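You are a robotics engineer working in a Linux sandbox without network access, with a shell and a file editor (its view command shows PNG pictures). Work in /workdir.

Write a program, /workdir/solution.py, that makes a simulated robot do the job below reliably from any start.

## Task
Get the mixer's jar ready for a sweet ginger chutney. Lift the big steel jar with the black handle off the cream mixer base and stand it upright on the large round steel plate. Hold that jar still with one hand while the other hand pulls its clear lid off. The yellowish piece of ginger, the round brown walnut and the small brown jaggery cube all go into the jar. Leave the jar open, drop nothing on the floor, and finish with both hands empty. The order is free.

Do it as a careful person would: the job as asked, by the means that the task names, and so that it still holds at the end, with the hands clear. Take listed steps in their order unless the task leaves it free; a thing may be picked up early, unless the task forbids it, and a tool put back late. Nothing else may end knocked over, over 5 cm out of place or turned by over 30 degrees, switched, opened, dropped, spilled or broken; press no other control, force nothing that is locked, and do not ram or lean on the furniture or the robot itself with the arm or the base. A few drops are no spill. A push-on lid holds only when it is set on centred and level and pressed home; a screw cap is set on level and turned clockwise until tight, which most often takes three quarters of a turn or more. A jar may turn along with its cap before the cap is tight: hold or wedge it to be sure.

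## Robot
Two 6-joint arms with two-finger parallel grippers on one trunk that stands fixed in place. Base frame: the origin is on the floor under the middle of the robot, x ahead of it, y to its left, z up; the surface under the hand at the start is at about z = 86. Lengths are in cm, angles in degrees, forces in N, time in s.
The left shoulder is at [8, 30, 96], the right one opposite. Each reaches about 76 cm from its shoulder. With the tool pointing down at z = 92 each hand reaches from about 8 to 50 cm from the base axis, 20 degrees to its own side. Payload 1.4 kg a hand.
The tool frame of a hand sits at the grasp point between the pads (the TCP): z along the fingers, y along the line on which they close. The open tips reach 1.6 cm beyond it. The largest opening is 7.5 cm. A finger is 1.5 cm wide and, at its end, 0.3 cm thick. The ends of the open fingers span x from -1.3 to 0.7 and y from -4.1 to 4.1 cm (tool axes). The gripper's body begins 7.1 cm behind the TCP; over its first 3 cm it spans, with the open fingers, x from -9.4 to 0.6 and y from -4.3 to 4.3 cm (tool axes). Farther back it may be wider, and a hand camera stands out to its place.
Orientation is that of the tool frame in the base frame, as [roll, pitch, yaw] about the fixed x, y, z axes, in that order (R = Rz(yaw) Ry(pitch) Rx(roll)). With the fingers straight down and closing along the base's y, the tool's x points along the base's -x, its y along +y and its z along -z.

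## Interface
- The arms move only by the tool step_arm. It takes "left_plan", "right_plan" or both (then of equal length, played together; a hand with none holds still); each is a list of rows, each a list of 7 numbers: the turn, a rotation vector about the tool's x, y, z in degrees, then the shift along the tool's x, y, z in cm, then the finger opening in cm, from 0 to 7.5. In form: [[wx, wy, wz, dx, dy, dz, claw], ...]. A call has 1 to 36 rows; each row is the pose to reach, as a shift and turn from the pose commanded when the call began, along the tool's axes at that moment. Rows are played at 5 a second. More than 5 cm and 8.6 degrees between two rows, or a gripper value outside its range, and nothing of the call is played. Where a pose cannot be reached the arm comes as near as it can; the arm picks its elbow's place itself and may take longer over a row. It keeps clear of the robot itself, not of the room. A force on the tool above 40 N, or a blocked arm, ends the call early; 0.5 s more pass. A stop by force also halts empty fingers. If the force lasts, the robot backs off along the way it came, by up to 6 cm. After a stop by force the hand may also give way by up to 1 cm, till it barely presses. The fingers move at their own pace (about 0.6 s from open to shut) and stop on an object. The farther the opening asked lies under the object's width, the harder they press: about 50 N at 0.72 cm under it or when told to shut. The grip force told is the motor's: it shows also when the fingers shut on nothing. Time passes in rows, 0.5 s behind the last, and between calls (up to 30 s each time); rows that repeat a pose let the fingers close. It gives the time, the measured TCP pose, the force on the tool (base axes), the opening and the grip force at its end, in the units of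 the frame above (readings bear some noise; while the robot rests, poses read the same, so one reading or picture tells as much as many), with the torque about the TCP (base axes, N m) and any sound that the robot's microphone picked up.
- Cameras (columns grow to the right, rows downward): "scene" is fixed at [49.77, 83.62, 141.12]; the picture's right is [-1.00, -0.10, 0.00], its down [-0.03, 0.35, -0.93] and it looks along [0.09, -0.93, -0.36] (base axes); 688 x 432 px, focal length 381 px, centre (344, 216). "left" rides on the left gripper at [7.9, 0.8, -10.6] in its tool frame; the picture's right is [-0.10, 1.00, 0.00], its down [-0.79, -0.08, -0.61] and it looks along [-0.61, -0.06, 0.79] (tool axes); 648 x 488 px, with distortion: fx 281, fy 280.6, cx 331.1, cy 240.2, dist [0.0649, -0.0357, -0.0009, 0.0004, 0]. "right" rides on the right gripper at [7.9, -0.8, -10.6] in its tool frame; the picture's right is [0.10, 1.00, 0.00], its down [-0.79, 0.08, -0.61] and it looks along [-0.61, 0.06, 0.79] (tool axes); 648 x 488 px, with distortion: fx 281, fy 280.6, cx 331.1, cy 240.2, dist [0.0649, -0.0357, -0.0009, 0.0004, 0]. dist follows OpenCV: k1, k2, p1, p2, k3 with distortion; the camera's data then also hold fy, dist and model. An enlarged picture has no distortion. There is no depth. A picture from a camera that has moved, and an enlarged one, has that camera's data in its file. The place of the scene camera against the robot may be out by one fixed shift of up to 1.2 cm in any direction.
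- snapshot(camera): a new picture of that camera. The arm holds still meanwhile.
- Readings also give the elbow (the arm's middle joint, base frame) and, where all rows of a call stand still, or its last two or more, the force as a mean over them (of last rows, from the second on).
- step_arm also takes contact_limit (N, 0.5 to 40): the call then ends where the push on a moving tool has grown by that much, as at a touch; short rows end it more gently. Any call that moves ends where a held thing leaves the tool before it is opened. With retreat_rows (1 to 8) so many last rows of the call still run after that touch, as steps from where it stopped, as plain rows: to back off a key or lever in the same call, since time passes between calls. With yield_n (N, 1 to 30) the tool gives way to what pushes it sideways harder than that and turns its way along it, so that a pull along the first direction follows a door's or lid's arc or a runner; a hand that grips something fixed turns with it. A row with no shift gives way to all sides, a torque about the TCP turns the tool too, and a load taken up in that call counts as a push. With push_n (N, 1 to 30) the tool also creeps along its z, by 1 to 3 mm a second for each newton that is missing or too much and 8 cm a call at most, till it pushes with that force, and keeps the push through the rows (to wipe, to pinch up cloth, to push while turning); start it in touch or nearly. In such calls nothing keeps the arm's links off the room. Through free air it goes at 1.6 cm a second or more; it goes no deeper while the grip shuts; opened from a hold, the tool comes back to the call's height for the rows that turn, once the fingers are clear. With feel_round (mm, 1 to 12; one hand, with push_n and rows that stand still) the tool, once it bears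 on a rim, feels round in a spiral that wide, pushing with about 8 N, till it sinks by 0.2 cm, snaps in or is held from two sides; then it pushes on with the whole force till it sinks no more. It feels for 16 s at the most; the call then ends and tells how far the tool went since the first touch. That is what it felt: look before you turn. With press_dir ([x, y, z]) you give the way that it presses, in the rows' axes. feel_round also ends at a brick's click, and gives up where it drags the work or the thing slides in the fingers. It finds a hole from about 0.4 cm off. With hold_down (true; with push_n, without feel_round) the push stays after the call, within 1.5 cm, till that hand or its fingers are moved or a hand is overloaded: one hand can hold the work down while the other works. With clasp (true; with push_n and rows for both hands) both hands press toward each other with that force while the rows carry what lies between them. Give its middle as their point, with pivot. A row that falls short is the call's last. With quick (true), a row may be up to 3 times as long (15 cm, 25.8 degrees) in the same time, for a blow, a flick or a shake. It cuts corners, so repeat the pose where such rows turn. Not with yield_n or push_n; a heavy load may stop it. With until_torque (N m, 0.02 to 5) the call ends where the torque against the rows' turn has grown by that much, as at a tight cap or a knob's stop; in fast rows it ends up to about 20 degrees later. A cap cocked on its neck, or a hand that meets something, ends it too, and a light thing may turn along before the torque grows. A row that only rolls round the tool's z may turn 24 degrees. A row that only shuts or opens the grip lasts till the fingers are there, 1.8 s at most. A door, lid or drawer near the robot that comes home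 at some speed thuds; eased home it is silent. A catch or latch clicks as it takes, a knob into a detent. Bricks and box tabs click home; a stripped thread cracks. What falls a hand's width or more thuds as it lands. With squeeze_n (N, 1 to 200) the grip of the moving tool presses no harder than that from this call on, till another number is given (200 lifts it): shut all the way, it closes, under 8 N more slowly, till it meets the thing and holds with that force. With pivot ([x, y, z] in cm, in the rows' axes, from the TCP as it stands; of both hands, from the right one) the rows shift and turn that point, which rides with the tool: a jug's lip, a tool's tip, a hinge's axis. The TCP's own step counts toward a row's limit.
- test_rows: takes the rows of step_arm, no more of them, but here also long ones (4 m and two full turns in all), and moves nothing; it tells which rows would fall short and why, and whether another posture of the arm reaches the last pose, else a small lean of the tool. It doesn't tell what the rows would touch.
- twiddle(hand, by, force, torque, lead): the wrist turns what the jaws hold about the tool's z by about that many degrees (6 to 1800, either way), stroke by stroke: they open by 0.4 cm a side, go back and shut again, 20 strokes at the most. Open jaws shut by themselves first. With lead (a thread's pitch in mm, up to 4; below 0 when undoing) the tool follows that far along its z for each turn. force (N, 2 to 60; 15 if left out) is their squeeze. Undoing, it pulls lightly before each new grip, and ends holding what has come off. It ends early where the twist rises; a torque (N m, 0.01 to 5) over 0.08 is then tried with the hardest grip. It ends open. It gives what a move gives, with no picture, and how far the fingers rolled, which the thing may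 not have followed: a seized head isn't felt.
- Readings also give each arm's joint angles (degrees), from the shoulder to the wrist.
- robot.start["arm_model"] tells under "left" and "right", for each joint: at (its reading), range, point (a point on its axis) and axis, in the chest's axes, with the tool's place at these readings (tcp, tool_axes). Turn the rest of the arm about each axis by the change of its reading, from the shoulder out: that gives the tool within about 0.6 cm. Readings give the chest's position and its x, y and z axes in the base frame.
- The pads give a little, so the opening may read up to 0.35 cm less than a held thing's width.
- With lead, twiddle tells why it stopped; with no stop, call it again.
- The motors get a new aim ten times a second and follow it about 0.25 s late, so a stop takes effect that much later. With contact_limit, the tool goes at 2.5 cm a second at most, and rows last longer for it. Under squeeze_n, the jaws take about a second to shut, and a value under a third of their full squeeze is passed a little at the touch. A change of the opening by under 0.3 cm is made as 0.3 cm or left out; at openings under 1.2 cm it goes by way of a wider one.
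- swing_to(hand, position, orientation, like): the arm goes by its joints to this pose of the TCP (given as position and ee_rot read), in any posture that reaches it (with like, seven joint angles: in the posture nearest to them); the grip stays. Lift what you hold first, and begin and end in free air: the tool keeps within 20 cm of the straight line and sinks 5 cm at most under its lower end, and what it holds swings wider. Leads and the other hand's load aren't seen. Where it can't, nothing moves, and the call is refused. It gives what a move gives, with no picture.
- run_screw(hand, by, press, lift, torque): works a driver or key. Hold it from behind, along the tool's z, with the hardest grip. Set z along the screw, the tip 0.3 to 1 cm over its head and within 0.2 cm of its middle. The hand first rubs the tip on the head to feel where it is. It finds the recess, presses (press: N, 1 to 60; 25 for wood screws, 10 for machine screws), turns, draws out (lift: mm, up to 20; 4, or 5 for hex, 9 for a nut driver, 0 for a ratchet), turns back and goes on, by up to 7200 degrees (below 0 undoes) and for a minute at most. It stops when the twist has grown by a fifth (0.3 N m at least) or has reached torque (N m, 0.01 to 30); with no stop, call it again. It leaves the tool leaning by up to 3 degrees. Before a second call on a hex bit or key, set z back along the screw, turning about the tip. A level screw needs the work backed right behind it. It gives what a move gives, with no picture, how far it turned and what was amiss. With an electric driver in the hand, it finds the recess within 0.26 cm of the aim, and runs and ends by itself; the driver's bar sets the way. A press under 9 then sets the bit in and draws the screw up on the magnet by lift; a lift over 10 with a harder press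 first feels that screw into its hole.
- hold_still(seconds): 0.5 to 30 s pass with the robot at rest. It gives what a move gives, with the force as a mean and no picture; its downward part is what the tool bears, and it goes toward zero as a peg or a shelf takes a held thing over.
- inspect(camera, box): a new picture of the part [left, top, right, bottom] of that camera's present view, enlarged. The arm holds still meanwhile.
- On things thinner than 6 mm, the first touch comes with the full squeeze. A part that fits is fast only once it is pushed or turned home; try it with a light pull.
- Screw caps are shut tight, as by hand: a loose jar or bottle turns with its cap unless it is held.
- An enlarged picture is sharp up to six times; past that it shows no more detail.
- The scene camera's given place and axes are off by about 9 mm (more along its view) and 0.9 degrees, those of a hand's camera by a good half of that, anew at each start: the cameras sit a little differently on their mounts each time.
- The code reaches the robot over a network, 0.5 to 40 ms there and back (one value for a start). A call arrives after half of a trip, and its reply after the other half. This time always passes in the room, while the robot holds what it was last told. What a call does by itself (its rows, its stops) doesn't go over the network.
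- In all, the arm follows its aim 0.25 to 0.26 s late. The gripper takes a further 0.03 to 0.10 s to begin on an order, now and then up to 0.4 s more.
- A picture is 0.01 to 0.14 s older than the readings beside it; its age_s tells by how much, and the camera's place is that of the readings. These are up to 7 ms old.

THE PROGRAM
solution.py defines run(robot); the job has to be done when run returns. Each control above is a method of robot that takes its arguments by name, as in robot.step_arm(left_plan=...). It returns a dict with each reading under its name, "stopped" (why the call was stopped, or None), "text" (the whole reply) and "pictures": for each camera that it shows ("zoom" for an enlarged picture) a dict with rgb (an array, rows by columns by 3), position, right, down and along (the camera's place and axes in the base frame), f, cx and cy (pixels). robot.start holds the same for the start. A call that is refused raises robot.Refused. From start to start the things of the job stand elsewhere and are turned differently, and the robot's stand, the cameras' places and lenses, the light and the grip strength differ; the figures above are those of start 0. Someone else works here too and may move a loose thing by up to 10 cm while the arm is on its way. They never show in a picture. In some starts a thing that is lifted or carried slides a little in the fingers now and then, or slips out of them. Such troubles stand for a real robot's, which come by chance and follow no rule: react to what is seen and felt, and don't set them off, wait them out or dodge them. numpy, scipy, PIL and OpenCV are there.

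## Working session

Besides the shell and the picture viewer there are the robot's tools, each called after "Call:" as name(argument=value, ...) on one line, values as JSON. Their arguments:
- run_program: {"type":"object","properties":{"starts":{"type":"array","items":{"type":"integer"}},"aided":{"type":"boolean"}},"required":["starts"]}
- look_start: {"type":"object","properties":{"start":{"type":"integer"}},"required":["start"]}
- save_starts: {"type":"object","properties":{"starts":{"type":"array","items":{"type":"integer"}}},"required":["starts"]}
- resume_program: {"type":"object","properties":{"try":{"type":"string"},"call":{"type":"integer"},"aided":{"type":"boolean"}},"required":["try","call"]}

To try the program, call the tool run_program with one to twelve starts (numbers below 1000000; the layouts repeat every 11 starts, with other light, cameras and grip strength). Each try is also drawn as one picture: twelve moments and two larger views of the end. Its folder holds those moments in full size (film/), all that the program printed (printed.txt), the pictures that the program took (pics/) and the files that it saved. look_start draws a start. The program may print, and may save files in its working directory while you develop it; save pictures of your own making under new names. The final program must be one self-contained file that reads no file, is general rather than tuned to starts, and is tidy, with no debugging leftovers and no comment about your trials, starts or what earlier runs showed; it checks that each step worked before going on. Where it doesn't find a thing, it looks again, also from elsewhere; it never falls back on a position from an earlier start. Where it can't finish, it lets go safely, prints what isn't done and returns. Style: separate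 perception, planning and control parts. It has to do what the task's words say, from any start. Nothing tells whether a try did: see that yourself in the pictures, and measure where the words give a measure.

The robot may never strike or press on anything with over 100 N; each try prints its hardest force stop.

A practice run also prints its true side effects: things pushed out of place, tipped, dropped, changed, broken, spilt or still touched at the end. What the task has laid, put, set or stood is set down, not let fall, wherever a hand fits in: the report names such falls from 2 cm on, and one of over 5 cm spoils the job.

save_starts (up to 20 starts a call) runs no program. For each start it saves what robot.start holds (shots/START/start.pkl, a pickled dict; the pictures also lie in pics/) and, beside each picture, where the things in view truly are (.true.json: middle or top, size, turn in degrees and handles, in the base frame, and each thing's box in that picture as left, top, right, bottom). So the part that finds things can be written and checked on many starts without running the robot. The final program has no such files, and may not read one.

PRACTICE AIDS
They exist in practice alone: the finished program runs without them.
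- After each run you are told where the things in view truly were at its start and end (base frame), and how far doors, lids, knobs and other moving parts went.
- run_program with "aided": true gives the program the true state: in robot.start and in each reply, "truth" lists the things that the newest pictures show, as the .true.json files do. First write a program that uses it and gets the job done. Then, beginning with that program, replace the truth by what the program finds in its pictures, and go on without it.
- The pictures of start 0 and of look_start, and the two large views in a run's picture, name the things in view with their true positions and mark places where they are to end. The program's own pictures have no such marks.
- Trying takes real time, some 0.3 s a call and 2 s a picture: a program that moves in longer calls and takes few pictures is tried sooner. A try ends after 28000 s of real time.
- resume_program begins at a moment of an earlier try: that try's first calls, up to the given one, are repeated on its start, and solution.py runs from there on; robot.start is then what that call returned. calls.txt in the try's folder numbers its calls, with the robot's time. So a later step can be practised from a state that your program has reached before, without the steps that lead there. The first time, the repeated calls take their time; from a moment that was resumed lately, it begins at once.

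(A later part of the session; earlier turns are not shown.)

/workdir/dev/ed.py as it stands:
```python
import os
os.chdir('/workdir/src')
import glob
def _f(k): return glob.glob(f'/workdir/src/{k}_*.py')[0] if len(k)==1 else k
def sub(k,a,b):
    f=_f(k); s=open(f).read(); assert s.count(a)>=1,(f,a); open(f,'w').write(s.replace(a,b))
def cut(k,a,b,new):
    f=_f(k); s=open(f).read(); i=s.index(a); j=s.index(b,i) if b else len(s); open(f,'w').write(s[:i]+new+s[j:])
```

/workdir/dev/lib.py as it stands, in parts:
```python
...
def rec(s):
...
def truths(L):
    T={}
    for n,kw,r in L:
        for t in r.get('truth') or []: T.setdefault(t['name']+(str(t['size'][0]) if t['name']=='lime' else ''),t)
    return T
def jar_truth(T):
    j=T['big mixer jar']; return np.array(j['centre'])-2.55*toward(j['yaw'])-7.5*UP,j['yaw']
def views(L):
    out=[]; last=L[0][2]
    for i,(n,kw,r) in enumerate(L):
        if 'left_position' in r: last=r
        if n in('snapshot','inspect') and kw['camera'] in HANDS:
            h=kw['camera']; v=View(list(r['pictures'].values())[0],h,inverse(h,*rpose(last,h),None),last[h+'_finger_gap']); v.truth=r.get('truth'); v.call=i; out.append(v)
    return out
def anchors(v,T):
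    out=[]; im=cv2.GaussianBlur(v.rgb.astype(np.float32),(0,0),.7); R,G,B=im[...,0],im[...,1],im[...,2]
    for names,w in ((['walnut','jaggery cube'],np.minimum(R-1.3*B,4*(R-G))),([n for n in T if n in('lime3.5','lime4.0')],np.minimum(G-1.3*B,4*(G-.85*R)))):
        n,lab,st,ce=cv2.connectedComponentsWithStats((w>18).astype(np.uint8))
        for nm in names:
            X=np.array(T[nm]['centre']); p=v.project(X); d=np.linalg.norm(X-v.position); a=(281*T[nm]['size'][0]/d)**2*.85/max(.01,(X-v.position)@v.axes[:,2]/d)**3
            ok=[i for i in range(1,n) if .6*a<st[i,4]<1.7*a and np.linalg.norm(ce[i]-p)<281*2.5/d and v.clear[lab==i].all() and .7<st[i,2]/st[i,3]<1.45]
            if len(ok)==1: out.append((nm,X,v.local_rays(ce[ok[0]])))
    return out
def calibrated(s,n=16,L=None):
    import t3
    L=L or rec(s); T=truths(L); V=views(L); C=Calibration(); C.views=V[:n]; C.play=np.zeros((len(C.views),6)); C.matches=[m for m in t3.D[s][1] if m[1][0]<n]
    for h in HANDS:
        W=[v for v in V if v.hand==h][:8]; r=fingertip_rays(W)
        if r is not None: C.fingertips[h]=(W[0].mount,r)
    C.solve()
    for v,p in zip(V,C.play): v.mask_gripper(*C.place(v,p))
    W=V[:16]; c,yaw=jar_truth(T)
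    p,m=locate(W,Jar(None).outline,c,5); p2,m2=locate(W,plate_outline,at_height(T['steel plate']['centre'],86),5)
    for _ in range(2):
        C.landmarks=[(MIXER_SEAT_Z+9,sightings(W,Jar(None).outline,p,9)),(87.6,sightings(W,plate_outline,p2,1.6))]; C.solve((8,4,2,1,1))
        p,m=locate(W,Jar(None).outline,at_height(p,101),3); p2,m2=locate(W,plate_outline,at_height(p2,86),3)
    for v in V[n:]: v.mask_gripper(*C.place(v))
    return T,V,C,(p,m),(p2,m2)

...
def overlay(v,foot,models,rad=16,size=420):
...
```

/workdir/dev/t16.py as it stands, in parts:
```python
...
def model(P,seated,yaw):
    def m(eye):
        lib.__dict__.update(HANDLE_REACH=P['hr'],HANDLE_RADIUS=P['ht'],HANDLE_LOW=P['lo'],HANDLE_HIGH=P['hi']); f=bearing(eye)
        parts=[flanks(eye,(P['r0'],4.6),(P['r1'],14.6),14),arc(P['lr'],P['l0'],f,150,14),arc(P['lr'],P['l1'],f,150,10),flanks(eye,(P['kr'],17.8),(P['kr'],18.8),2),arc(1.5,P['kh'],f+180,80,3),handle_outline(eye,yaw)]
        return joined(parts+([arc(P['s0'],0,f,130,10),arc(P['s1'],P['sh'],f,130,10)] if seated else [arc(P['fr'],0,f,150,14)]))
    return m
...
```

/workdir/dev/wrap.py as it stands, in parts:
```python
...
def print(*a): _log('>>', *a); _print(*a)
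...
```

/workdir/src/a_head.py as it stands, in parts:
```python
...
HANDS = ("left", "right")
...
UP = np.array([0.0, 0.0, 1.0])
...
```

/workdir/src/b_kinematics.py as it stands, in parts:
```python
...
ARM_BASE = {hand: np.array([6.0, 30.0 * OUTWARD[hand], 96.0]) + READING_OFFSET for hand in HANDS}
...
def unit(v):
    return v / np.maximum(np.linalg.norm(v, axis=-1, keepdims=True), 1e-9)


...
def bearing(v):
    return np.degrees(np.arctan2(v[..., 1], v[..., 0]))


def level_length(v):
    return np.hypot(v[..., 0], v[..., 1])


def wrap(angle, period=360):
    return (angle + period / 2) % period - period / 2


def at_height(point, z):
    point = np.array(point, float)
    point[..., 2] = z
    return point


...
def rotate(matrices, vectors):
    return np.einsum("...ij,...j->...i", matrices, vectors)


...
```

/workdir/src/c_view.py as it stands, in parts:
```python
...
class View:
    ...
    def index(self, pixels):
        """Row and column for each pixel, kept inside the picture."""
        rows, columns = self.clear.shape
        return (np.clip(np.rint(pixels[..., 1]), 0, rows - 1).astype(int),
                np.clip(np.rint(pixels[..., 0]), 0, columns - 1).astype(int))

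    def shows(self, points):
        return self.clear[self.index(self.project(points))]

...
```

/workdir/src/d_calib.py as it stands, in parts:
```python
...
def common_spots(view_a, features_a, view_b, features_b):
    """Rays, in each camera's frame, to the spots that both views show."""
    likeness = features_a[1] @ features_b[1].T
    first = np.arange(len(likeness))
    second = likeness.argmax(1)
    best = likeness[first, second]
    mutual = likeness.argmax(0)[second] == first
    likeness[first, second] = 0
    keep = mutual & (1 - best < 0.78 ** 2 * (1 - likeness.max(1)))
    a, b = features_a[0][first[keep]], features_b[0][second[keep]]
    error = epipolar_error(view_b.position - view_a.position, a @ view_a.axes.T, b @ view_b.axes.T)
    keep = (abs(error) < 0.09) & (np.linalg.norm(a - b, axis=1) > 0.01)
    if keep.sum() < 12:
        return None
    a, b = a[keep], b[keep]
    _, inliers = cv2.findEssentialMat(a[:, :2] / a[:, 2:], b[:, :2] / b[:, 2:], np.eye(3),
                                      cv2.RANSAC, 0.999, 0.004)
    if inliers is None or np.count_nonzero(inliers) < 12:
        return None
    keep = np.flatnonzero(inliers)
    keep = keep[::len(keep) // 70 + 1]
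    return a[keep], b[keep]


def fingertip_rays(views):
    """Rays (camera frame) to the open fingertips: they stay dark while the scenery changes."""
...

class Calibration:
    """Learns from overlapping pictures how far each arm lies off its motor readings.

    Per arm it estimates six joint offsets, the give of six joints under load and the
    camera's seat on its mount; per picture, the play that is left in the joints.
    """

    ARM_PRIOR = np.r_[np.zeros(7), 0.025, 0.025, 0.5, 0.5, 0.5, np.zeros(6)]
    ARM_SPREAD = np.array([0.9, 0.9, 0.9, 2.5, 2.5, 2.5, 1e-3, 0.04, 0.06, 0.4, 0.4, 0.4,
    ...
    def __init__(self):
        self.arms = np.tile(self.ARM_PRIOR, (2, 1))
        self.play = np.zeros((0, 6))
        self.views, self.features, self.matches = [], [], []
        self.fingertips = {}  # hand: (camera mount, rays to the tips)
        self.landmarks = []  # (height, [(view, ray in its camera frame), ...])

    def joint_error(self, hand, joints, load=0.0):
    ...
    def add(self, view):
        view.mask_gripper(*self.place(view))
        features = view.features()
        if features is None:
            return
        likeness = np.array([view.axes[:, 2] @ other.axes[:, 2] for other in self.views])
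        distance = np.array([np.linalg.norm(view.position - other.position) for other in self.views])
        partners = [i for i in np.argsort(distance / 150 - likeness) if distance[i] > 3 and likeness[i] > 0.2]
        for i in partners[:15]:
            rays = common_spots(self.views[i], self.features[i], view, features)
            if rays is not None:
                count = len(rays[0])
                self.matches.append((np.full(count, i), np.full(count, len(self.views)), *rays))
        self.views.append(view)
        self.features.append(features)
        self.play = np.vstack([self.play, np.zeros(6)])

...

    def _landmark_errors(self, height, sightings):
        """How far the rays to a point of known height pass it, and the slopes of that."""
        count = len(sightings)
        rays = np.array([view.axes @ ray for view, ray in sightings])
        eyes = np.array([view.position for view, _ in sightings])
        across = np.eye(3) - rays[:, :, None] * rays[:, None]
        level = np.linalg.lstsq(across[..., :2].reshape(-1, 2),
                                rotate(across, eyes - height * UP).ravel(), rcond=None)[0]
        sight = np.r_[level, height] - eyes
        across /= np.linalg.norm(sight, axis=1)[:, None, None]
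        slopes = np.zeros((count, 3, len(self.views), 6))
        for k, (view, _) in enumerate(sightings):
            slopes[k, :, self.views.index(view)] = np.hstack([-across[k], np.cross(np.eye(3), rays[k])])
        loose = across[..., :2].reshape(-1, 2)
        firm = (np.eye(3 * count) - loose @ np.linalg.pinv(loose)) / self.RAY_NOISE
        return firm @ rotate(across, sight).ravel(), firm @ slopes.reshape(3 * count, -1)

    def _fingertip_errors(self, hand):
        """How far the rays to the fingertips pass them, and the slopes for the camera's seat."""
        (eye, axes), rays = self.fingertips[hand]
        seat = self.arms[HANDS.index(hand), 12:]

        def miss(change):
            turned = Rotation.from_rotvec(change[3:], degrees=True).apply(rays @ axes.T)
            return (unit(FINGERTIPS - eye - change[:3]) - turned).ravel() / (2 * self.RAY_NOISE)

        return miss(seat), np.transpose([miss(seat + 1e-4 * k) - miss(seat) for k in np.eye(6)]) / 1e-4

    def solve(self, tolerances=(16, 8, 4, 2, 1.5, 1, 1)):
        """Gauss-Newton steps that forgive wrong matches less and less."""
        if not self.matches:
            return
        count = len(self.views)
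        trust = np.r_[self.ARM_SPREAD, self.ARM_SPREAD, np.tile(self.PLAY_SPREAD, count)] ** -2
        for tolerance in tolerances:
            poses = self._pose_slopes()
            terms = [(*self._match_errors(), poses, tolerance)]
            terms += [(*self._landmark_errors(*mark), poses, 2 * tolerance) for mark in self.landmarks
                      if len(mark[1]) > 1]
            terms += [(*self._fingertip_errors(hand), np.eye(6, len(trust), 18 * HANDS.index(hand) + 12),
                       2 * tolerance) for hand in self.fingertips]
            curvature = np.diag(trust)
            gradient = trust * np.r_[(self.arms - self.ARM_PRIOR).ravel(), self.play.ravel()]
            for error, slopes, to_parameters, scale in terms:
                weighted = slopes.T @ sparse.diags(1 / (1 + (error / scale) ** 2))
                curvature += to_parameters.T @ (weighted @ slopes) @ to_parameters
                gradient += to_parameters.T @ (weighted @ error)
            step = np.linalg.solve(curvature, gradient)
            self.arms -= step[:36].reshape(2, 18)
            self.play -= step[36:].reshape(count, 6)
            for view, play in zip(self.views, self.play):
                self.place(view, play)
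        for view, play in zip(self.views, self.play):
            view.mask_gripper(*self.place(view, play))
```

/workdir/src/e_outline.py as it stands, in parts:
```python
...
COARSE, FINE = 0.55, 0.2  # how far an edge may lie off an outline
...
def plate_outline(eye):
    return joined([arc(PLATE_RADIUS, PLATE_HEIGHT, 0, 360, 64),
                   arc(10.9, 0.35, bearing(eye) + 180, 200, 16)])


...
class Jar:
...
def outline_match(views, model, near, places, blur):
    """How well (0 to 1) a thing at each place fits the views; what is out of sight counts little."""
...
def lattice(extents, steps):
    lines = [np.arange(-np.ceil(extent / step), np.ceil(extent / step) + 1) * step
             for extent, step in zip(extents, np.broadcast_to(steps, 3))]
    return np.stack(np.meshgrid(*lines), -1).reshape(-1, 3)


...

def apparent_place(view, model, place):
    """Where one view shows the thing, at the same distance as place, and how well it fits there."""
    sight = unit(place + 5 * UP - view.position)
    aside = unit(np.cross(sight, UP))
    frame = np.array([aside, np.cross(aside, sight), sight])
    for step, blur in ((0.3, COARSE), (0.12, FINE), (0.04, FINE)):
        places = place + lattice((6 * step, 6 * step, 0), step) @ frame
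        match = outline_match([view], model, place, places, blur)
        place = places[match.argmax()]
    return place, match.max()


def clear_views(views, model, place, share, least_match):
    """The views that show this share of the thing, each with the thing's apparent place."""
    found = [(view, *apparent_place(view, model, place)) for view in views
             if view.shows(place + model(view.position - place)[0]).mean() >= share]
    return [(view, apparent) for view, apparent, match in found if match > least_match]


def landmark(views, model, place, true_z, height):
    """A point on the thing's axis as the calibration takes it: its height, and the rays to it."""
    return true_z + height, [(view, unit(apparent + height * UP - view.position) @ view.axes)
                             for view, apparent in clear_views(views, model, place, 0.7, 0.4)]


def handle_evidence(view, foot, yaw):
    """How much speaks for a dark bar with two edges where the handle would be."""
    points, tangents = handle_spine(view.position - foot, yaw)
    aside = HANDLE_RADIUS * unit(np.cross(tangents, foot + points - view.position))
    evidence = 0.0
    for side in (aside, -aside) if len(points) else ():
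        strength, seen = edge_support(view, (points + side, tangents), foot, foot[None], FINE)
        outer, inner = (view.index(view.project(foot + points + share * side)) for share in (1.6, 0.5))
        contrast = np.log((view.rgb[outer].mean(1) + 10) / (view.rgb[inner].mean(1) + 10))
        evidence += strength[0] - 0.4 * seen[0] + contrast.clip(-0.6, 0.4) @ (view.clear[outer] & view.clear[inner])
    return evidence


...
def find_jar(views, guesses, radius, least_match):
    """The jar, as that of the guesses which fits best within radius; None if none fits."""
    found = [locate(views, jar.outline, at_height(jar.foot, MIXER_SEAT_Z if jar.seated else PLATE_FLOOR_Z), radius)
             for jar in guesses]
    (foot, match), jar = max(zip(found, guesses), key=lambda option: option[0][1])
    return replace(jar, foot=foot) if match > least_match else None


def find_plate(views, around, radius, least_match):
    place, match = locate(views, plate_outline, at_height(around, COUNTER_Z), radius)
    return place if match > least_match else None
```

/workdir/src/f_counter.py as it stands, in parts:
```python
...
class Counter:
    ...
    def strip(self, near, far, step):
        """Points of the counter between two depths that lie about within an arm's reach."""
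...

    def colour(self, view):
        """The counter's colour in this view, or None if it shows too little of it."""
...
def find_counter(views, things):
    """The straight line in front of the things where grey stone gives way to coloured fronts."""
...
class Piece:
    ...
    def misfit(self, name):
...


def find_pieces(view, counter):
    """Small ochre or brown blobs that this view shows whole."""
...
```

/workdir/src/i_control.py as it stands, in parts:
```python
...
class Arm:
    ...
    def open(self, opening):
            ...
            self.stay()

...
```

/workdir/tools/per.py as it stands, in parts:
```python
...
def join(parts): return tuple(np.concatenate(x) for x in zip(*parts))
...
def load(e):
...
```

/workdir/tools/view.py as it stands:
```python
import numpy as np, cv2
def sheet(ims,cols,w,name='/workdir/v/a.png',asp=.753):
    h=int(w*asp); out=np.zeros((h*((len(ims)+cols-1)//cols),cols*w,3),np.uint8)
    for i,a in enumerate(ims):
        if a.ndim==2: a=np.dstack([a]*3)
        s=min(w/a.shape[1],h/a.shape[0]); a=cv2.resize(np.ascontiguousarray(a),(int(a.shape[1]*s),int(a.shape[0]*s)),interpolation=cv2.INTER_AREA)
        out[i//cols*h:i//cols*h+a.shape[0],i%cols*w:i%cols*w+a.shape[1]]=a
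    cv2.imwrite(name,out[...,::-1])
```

View /workdir/v/a.png

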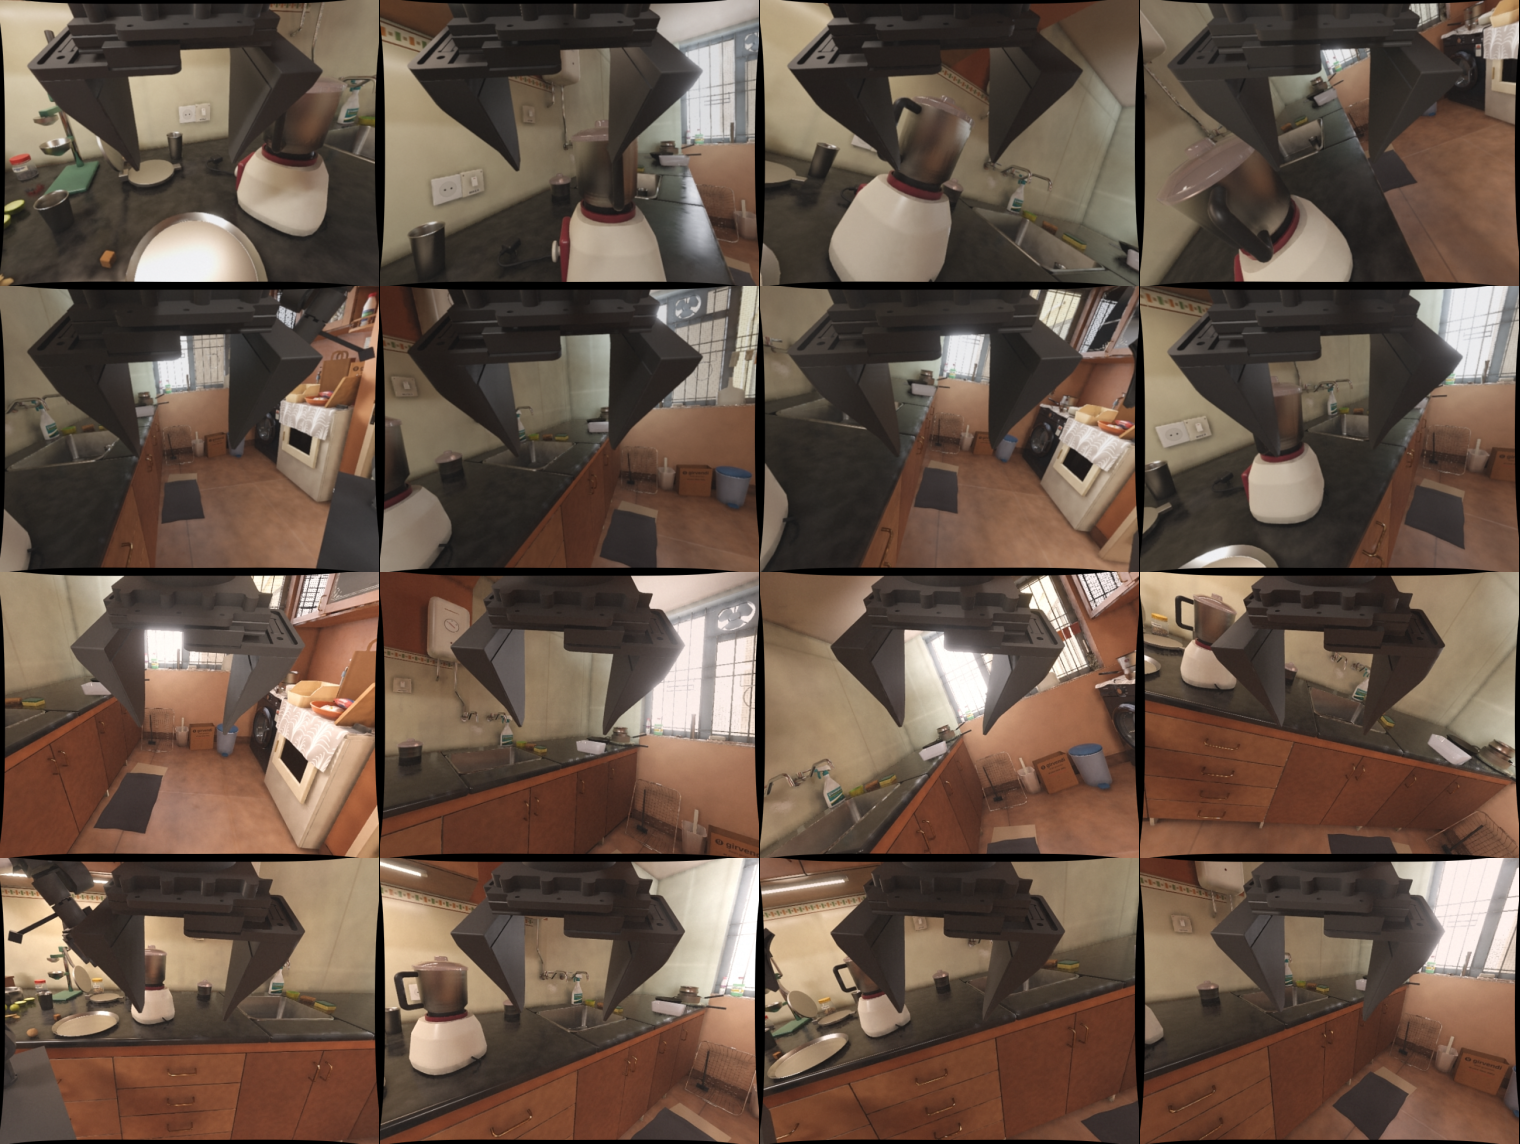

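```bash
cd /workdir/dev; python - <<'E'
from ed import *
sub('d','class Calibration:','''@dataclass(eq=False)
class Landmark:
    """A point of known height, and where some views show it in their cameras' frames."""
    height: float
    sized: bool  # whether a view also tells how far away it is
    sightings: list = field(default_factory=list)

    def add(self, view, point):
        self.sightings.append((view, (point - view.position) @ view.axes))

    def fit(self):
        """The point's likeliest place, each sighting's miss and the weights of those misses."""
        sights = np.array([view.axes @ point for view, point in self.sightings])
        points = sights + [view.position for view, _ in self.sightings]
        distance = np.linalg.norm(sights, axis=1)[:, None, None]
        along = sights[:, :, None] * sights[:, None] / distance ** 2
        weights = trusted = ((np.eye(3) - along) / ((0.05 if self.sized else 0.12) + 0.002 * distance)
                             + self.sized * along / (0.15 + 0.0002 * distance ** 2))
        for _ in range(5):
            level = np.linalg.lstsq(trusted[..., :2].reshape(-1, 2),
                                    rotate(trusted, points - self.height * UP).ravel(), rcond=None)[0]
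            misses = np.r_[level, self.height] - points
            sizes = np.linalg.norm(rotate(weights, misses), axis=1)[:, None, None]
            trusted = weights / np.hypot(1, sizes / (3 + np.median(sizes)))
        return np.r_[level, self.height], misses, trusted


class Calibration:''')
sub('d',"        self.landmarks = []  # (height, [(view, ray in its camera frame), ...])\n","        self.landmarks = []\n")
cut('d','    def _landmark_errors','    def _fingertip_errors','''    def _landmark_errors(self, landmark):
        """How far the sightings miss a landmark that is free to shift level, and the slopes of that."""
        _, misses, weights = landmark.fit()
        slopes = np.zeros((len(misses), 3, len(self.views), 6))
        for k, (view, point) in enumerate(landmark.sightings):
            per_pose = np.hstack([-np.eye(3), np.cross(np.eye(3), view.axes @ point)])
            slopes[k, :, self.views.index(view)] = weights[k] @ per_pose
        loose = weights[..., :2].reshape(-1, 2)
        firm = np.eye(misses.size) - loose @ np.linalg.pinv(loose)
        return firm @ rotate(weights, misses).ravel(), firm @ slopes.reshape(misses.size, -1)

''')
sub('d',"terms += [(*self._landmark_errors(*mark), poses, 2 * tolerance) for mark in self.landmarks\n                      if len(mark[1]) > 1]","terms += [(*self._landmark_errors(mark), poses, 2 * tolerance)\n                      for mark in self.landmarks if mark.sightings]")
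sub('d','''        if features is None:
            return
''','')
sub('d','''    likeness = features_a[1] @ features_b[1].T
''','''    if features_a is None or features_b is None:
        return None
    likeness = features_a[1] @ features_b[1].T
''')
cut('e','def apparent_place','def handle_evidence','''def apparent_place(view, model, place):
    """Where one view alone shows a thing that is about at place; None if it doesn't show it well."""
    if view.shows(place + model(view.position - place)[0]).mean() < 0.5:
        return None
    sight = unit(place + 5 * UP - view.position)
    aside = unit(np.cross(sight, UP))
    frame = np.array([aside, np.cross(aside, sight), 2.5 * sight])
    for step, blur in ((0.3, COARSE), (0.12, FINE), (0.04, FINE)):
        places = place + lattice(np.array([6, 6, 3]) * step, step) @ frame
        match = outline_match([view], model, place, places, blur)
        place = places[match.argmax()]
    return place if match.max() > 0.33 else None


def note_sightings(landmark, views, model, place, height):
    """Add to a landmark where the views show the point at that height on a thing's axis."""
    for view in views:
        apparent = apparent_place(view, model, place)
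        if apparent is not None:
            landmark.add(view, apparent + height * UP)


''')
E
cat > t19.py <<'E'
from lib import *
import re
Z={'ginger':87.15,'walnut':87.5,'jaggery cube':87.1}
def groups(run):
    out=[]; name=None; n=1
    for l in open(f'../runs/{run}/trace.txt'):
        c=int(l.split()[0]); w=l.split()[1]
        if w=='ADD': name=l.split("'")[1]
        if w=='loc': n=int(l.split()[3][1:])
        if 'true [' in l: t=np.array([float(x) for x in re.split('[ ,]+',l.split('true [')[1].split(']')[0].strip())])
        if w=='jar': out.append((c,'jar',n,t))
        if w=='plate': out.append((c,'plate',n,at_height(t,86)))
        if w=='map' and c>34: out.append((c,'map',int(l.split()[2][1:]),None))
        if w=='piece': out.append((c,name,1,t))
    return out
for run in sys.argv[1:]:
    print('==',run); L=rec(run); V=views(L); T=truths(L); C=Calibration(); W=V[:16]
    for v in W: C.add(v)
    for h in HANDS:
        X=[v for v in W if v.hand==h]; r=fingertip_rays(X)
        if r is not None: C.fingertips[h]=(X[0].mount,r)
    C.solve(); c,yaw=jar_truth(T); pl=at_height(T['steel plate']['centre'],86); j=find_jar(W,[Jar(c)],5,0); p=find_plate(W,pl,5,0)
    def err(x,t,h):
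        b=ARM_BASE[h]; return f'dr {level_length(x-b)-level_length(t-b):+.1f} da {wrap(bearing(x-b)-bearing(t-b))-C.arms[HANDS.index(h),0]:+.1f} dz {x[2]-t[2]:+.1f}'
    for _ in range(2):
        J,P=C.landmarks=[Landmark(110,True),Landmark(87.6,True)]; note_sightings(J,W,j.outline,j.foot,9); note_sightings(P,W,plate_outline,p,1.6); C.solve((8,4,2,1,1)); j,p=find_jar(W,[j],3,0),find_plate(W,p,3,0)
    print([''.join(v.hand[0] for v,_ in l.sightings) for l in C.landmarks],err(j.foot,c,'right'),'|',err(p,pl,'left')); done=16; last=c; PL={}
    for call,kind,n,t in groups(run)[:16]:
        new=[v for v in V[done:] if v.call<=call]; done+=len(new); W=new[-n:]
        for v in new: C.add(v)
        C.solve((6,2,1))
        if kind=='map': continue
        g=W[-1].hand
        if kind=='jar':
            j=find_jar(W,[Jar(t,None,True,t[2]>95)],5,0)
            if level_length(t-last)>1: J=Landmark(9+(101 if j.seated else 86.4),True); C.landmarks.append(J); last=t
            k=len(J.sightings); note_sightings(J,W,j.outline,j.foot,9); M,h=J,9
        elif kind=='plate': k=len(P.sightings); note_sightings(P,W,plate_outline,find_plate(W,t,5,0),1.6); M,h=P,1.6
        else:
            if not PL: Cn=find_counter(V[:16],[c,pl])
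            B=sorted(find_pieces(W[0],Cn),key=lambda b:level_length(b.centre-t))
            if not B or level_length(B[0].centre-t)>5: print(call,kind,'none',Cn.colour(W[0])); continue
            M=PL.setdefault((kind,*np.round(t)),Landmark(Z[kind],False)); M in C.landmarks or C.landmarks.append(M); k=len(M.sightings); M.add(W[0],B[0].centre); C.solve((6,2,1)); v,x=M.sightings[-1]; r=v.axes@x
            print(call,kind[0],err(v.position+r*(Z[kind]-v.position[2])/r[2],t,g),'fit',err(M.fit()[0],t,g),np.round(B[0].looks,2).tolist(),round(B[0].misfit(kind))); continue
        C.solve((6,2,1)); print(call,kind,' | '.join(v.hand[0]+' '+err(v.position+v.axes@x-h*UP,t,v.hand) for v,x in M.sightings[k:]))
    print(np.round(C.arms,1)); pickle.dump(V[:done],open(f'../data/v_{run}.pkl','wb'))
E
(python t19.py 017_start11 017_start17 > o1.txt &  python t19.py 017_start13 017_start15 > o2.txt; wait; cat o1.txt o2.txt)
```

```text
== 017_start11
['llrrrrrrr', 'lllllrrrrr'] dr +0.2 da +0.9 dz +0.0 | dr -1.3 da -0.6 dz +0.1
44 jar l dr -0.7 da -0.2 dz +0.2 | l dr -1.1 da -0.1 dz +0.3 | r dr +0.0 da +0.9 dz +0.1 | r dr +0.0 da +0.9 dz -0.0
50 plate l dr -2.1 da -0.3 dz +0.4 | r dr -0.6 da +1.0 dz +0.3
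52 jar r dr +0.5 da +1.0 dz +0.0
62 plate l dr -2.0 da -0.2 dz +0.4
101 jar l dr -1.2 da -0.1 dz +0.1 | l dr -1.2 da +0.0 dz -0.0 | r dr -0.1 da +1.1 dz +0.2 | r dr +0.0 da +1.0 dz +0.1
103 w dr -1.3 da +0.5 dz +0.0 fit dr -1.3 da +0.5 dz +0.0 [0.14, 0.23, 0.82, 8.22, 1.11] 5
105 w dr -1.1 da +0.6 dz +0.0 fit dr -1.3 da +0.6 dz +0.0 [0.14, 0.2, 0.71, 8.12, 1.05] 2
119 j dr -1.1 da +0.4 dz +0.0 fit dr -1.1 da +0.4 dz +0.0 [0.23, 0.25, 0.51, 5.97, 1.07] 1
121 j dr -0.5 da -0.0 dz +0.0 fit dr -0.8 da +0.2 dz +0.0 [0.2, 0.3, 0.49, 5.67, 1.34] 3
131 j dr -0.9 da +0.2 dz +0.0 fit dr -0.9 da +0.2 dz +0.0 [0.24, 0.24, 0.53, 6.13, 1.16] 1
133 j dr -0.9 da +0.2 dz +0.0 fit dr -0.9 da +0.2 dz +0.0 [0.28, 0.24, 0.34, 5.27, 1.22] 3
159 g dr -1.2 da -0.1 dz +0.1 fit dr -1.2 da -0.1 dz +0.1 [0.08, 0.23, 0.87, 6.66, 2.61] 3
170 g dr -0.9 da -0.3 dz +0.1 fit dr -0.9 da -0.3 dz +0.1 [0.09, 0.25, 0.96, 8.43, 2.17] 4
180 g dr -1.0 da -0.4 dz +0.1 fit dr -1.0 da -0.4 dz +0.1 [0.09, 0.23, 0.99, 9.31, 1.93] 4
182 g dr -1.0 da -0.3 dz +0.1 fit dr -1.0 da -0.4 dz +0.1 [0.09, 0.29, 1.06, 8.15, 1.8] 11
[[ 0.3 -0.   0.9  1.4  1.1  2.   0.   0.   0.1  0.7  0.7  0.5 -0.4  0.4  0.   0.  -0.6  0.1]
 [-0.1 -0.2  0.2  0.1  2.3  0.2  0.   0.   0.1  0.2  0.7  0.5  0.3  0.1 -0.5 -0.3 -0.2 -0.3]]
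== 017_start17
['lllllrr', 'lrr'] dr -0.3 da +0.8 dz +0.0 | dr -1.4 da +1.5 dz +0.5
44 jar l dr -1.5 da +0.9 dz +0.1 | l dr -1.3 da +0.6 dz +0.0 | r dr -0.2 da +0.8 dz +0.1 | r dr -0.3 da +0.7 dz +0.2
60 plate l dr -1.6 da +2.4 dz +0.5 | l dr -1.7 da +1.3 dz +0.6 | r dr -1.2 da +0.9 dz +0.7 | r dr -1.2 da +0.8 dz +0.7
62 jar l dr -0.9 da +0.6 dz -0.1
72 plate r dr -0.7 da +0.9 dz +0.6
103 jar l dr -0.9 da +1.9 dz +0.3 | l dr -0.8 da +2.0 dz +0.3 | r dr -0.1 da +1.0 dz +0.3
105 jar l dr -0.7 da +1.8 dz +0.3
183 jar l dr -1.0 da +2.0 dz +0.4 | l dr -0.8 da +1.8 dz +0.3 | r dr +0.2 da +1.0 dz +0.1
185 w dr +0.0 da +2.9 dz +0.0 fit dr +0.0 da +2.9 dz +0.0 [0.16, 0.23, 0.71, 8.5, 1.11] 5
187 w dr +0.1 da +2.4 dz +0.0 fit dr +0.1 da +2.7 dz +0.0 [0.09, 0.16, 0.81, 8.61, 1.07] 4
191 w dr +0.0 da +3.0 dz +0.0 fit dr +0.1 da +2.8 dz +0.0 [0.15, 0.22, 0.72, 8.39, 1.12] 4
193 w dr +0.2 da +2.1 dz +0.0 fit dr +0.1 da +2.6 dz +0.0 [0.07, 0.18, 0.86, 8.68, 1.1] 8
197 ginger none [57.5 50.5 43. ]
215 g dr +0.3 da +2.0 dz +0.1 fit dr +0.3 da +2.0 dz +0.1 [0.11, 0.32, 1.15, 11.05, 2.37] 25
[[ 0.2  0.1  0.6  2.1  1.   0.7  0.   0.1  0.   0.3  0.6  0.5 -0.5 -0.   0.5 -0.   0.  -0.1]
 [ 0.   0.2  0.3  2.3  1.4  0.6  0.   0.1  0.   0.1  0.6  0.5  0.9 -0.2 -0.5  0.3 -0.2 -0.2]]
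== 017_start13
['lllrrrrr', 'llllllrrrrr'] dr -0.0 da +1.1 dz -0.1 | dr -0.8 da +1.6 dz +0.2
42 jar l dr -0.0 da +1.2 dz -0.1 | l dr +0.0 da +1.2 dz -0.1 | r dr -0.2 da +1.1 dz -0.0 | r dr -0.2 da +1.1 dz +0.0
48 plate l dr -0.8 da +1.1 dz +0.5 | r dr -0.9 da +1.4 dz +0.6
50 jar r dr -0.2 da +1.1 dz -0.0
60 plate l dr -0.9 da +1.0 dz +0.6
99 jar l dr -0.7 da +1.3 dz +0.2 | l dr -0.8 da +1.1 dz +0.4 | r dr +0.1 da +1.3 dz -0.0 | r dr -0.1 da +1.3 dz +0.2
101 j dr -0.1 da +1.8 dz +0.0 fit dr -0.1 da +1.8 dz +0.0 [0.28, 0.31, 0.63, 6.52, 1.11] 4
103 j dr +0.1 da +1.7 dz +0.0 fit dr +0.0 da +1.8 dz +0.0 [0.29, 0.29, 0.43, 6.57, 1.03] 3
118 w dr -0.1 da +1.9 dz +0.0 fit dr -0.1 da +1.9 dz +0.0 [0.16, 0.21, 0.81, 7.66, 1.0] 6
120 w dr +0.4 da +2.1 dz +0.0 fit dr +0.1 da +2.0 dz +0.0 [0.16, 0.2, 0.65, 8.03, 1.09] 3
153 jar l dr -0.1 da +1.4 dz -0.1 | l dr +0.0 da +1.4 dz -0.2 | r dr +0.1 da +1.3 dz -0.1 | r dr -0.0 da +1.2 dz -0.0
155 jar l dr -0.1 da +1.5 dz -0.0
174 jar l dr -0.5 da +1.2 dz +0.0 | l dr -0.7 da +1.1 dz +0.1 | r dr +0.0 da +1.4 dz -0.0 | r dr -0.2 da +1.3 dz +0.0
180 plate l dr -1.4 da +1.3 dz +0.7 | r dr -0.8 da +1.4 dz +0.6
182 jar l dr -0.2 da +1.4 dz +0.0
194 plate r dr -0.9 da +1.5 dz +0.5
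[[-0.9  0.5 -0.2  1.3  3.4  1.6  0.   0.1 -0.   0.1  0.4  0.5 -0.  -0.5 -0.5 -0.2 -0.4  0.1]
 [-0.6  0.6 -0.1  1.   2.9 -0.1  0.   0.   0.   0.4  0.5  0.5  0.4 -0.3  0.3  0.5 -0.1 -0.1]]
== 017_start15
['lllrrrrrr', 'llllllrrrrrr'] dr -0.4 da -0.2 dz +0.1 | dr -1.4 da -0.3 dz +0.1
44 jar l dr -0.4 da -0.3 dz +0.1 | l dr -0.5 da -0.2 dz +0.1 | r dr -0.4 da -0.1 dz +0.0 | r dr -0.8 da -0.2 dz +0.2
50 plate l dr -1.5 da -0.1 dz +0.2 | r dr -1.0 da +0.3 dz +0.2
52 jar r dr +1.8 da -0.5 dz +0.9
62 plate l dr -1.9 da -0.2 dz +0.4
99 jar l dr -1.0 da -0.4 dz -0.0 | l dr -0.7 da -0.2 dz -0.0 | r dr -0.3 da +0.3 dz +0.0 | r dr -0.2 da +0.1 dz -0.1
101 w dr -0.6 da -0.6 dz +0.0 fit dr -0.6 da -0.6 dz +0.0 [0.14, 0.2, 0.72, 8.29, 1.13] 1
103 w dr -0.5 da -0.6 dz +0.0 fit dr -0.6 da -0.6 dz +0.0 [0.13, 0.2, 0.67, 8.19, 1.12] 1
120 j dr -0.8 da +0.0 dz +0.0 fit dr -0.8 da +0.0 dz +0.0 [0.25, 0.26, 0.61, 6.5, 1.1] 3
122 j dr -0.8 da +0.1 dz +0.0 fit dr -0.8 da +0.0 dz +0.0 [0.24, 0.27, 0.62, 5.77, 1.19] 2
150 g dr -1.1 da -0.8 dz +0.1 fit dr -1.1 da -0.8 dz +0.1 [0.07, 0.24, 0.83, 5.2, 2.01] 3
161 g dr -1.4 da -1.2 dz +0.1 fit dr -1.4 da -1.2 dz +0.1 [0.09, 0.24, 0.75, 3.35, 1.18] 8
163 g dr -0.3 da +0.7 dz +0.1 fit dr -1.3 da -0.5 dz +0.1 [0.04, 0.22, 0.83, 3.69, 3.3] 11
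167 g dr -1.5 da -1.3 dz +0.1 fit dr -1.5 da -1.1 dz +0.1 [0.1, 0.24, 0.75, 3.02, 1.21] 9
169 ginger none [125. 111.  90.]
[[ 0.3  0.2  0.3  1.8  0.1  0.1  0.   0.  -0.   0.8  0.5  0.5  0.7  0.7 -0.7  0.1  0.1 -0.1]
 [ 0.4 -0.2 -0.1  0.7 -0.4  2.4  0.   0.1  0.1  0.1  0.8  0.5 -0.2  0.3 -0.   0.2 -0.  -0.3]]
```

```bash
cd /workdir/dev; cat >> lib.py <<'E'
def vload(run): return {v.call:v for v in pickle.load(open(f'/workdir/data/v_{run}.pkl','rb'))}
E
cat > t20.py <<'E'
from lib import *
A,B,D,F=vload('017_start15'),vload('017_start17'),vload('017_start11'),vload('017_start13'); ims=[]
j=Jar(np.array([68.,-33,101]))
p=apparent_place(A[52],j.outline,find_jar([A[52]],[j],5,0).foot); ims.append(overlay(A[52],p,[j.outline]))
for v,c in ((A[62],[74,-5,86]),(F[60] if 60 in F else F[59],[57,13.4,86])) if 0 else ((A[min(A,key=lambda k:abs(k-61))],[74,-5,86]),(F[min(F,key=lambda k:abs(k-59))],[57,13.4,86])):
    p=apparent_place(v,plate_outline,find_plate([v],np.array(c,float),5,0)); ims.append(overlay(v,p-8*UP,[lambda e:(lambda o:(o[0]+8*UP,o[1]))(plate_outline(e-8*UP))]))
ims+=[v.rgb[::-1,::-1] for v in (B[197],B[215],B[187],A[150],A[161],A[163],A[169],D[121],D[182])]
sheet(ims,4,420,asp=.85)
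E
python t20.py
```

```text
(no output)
```

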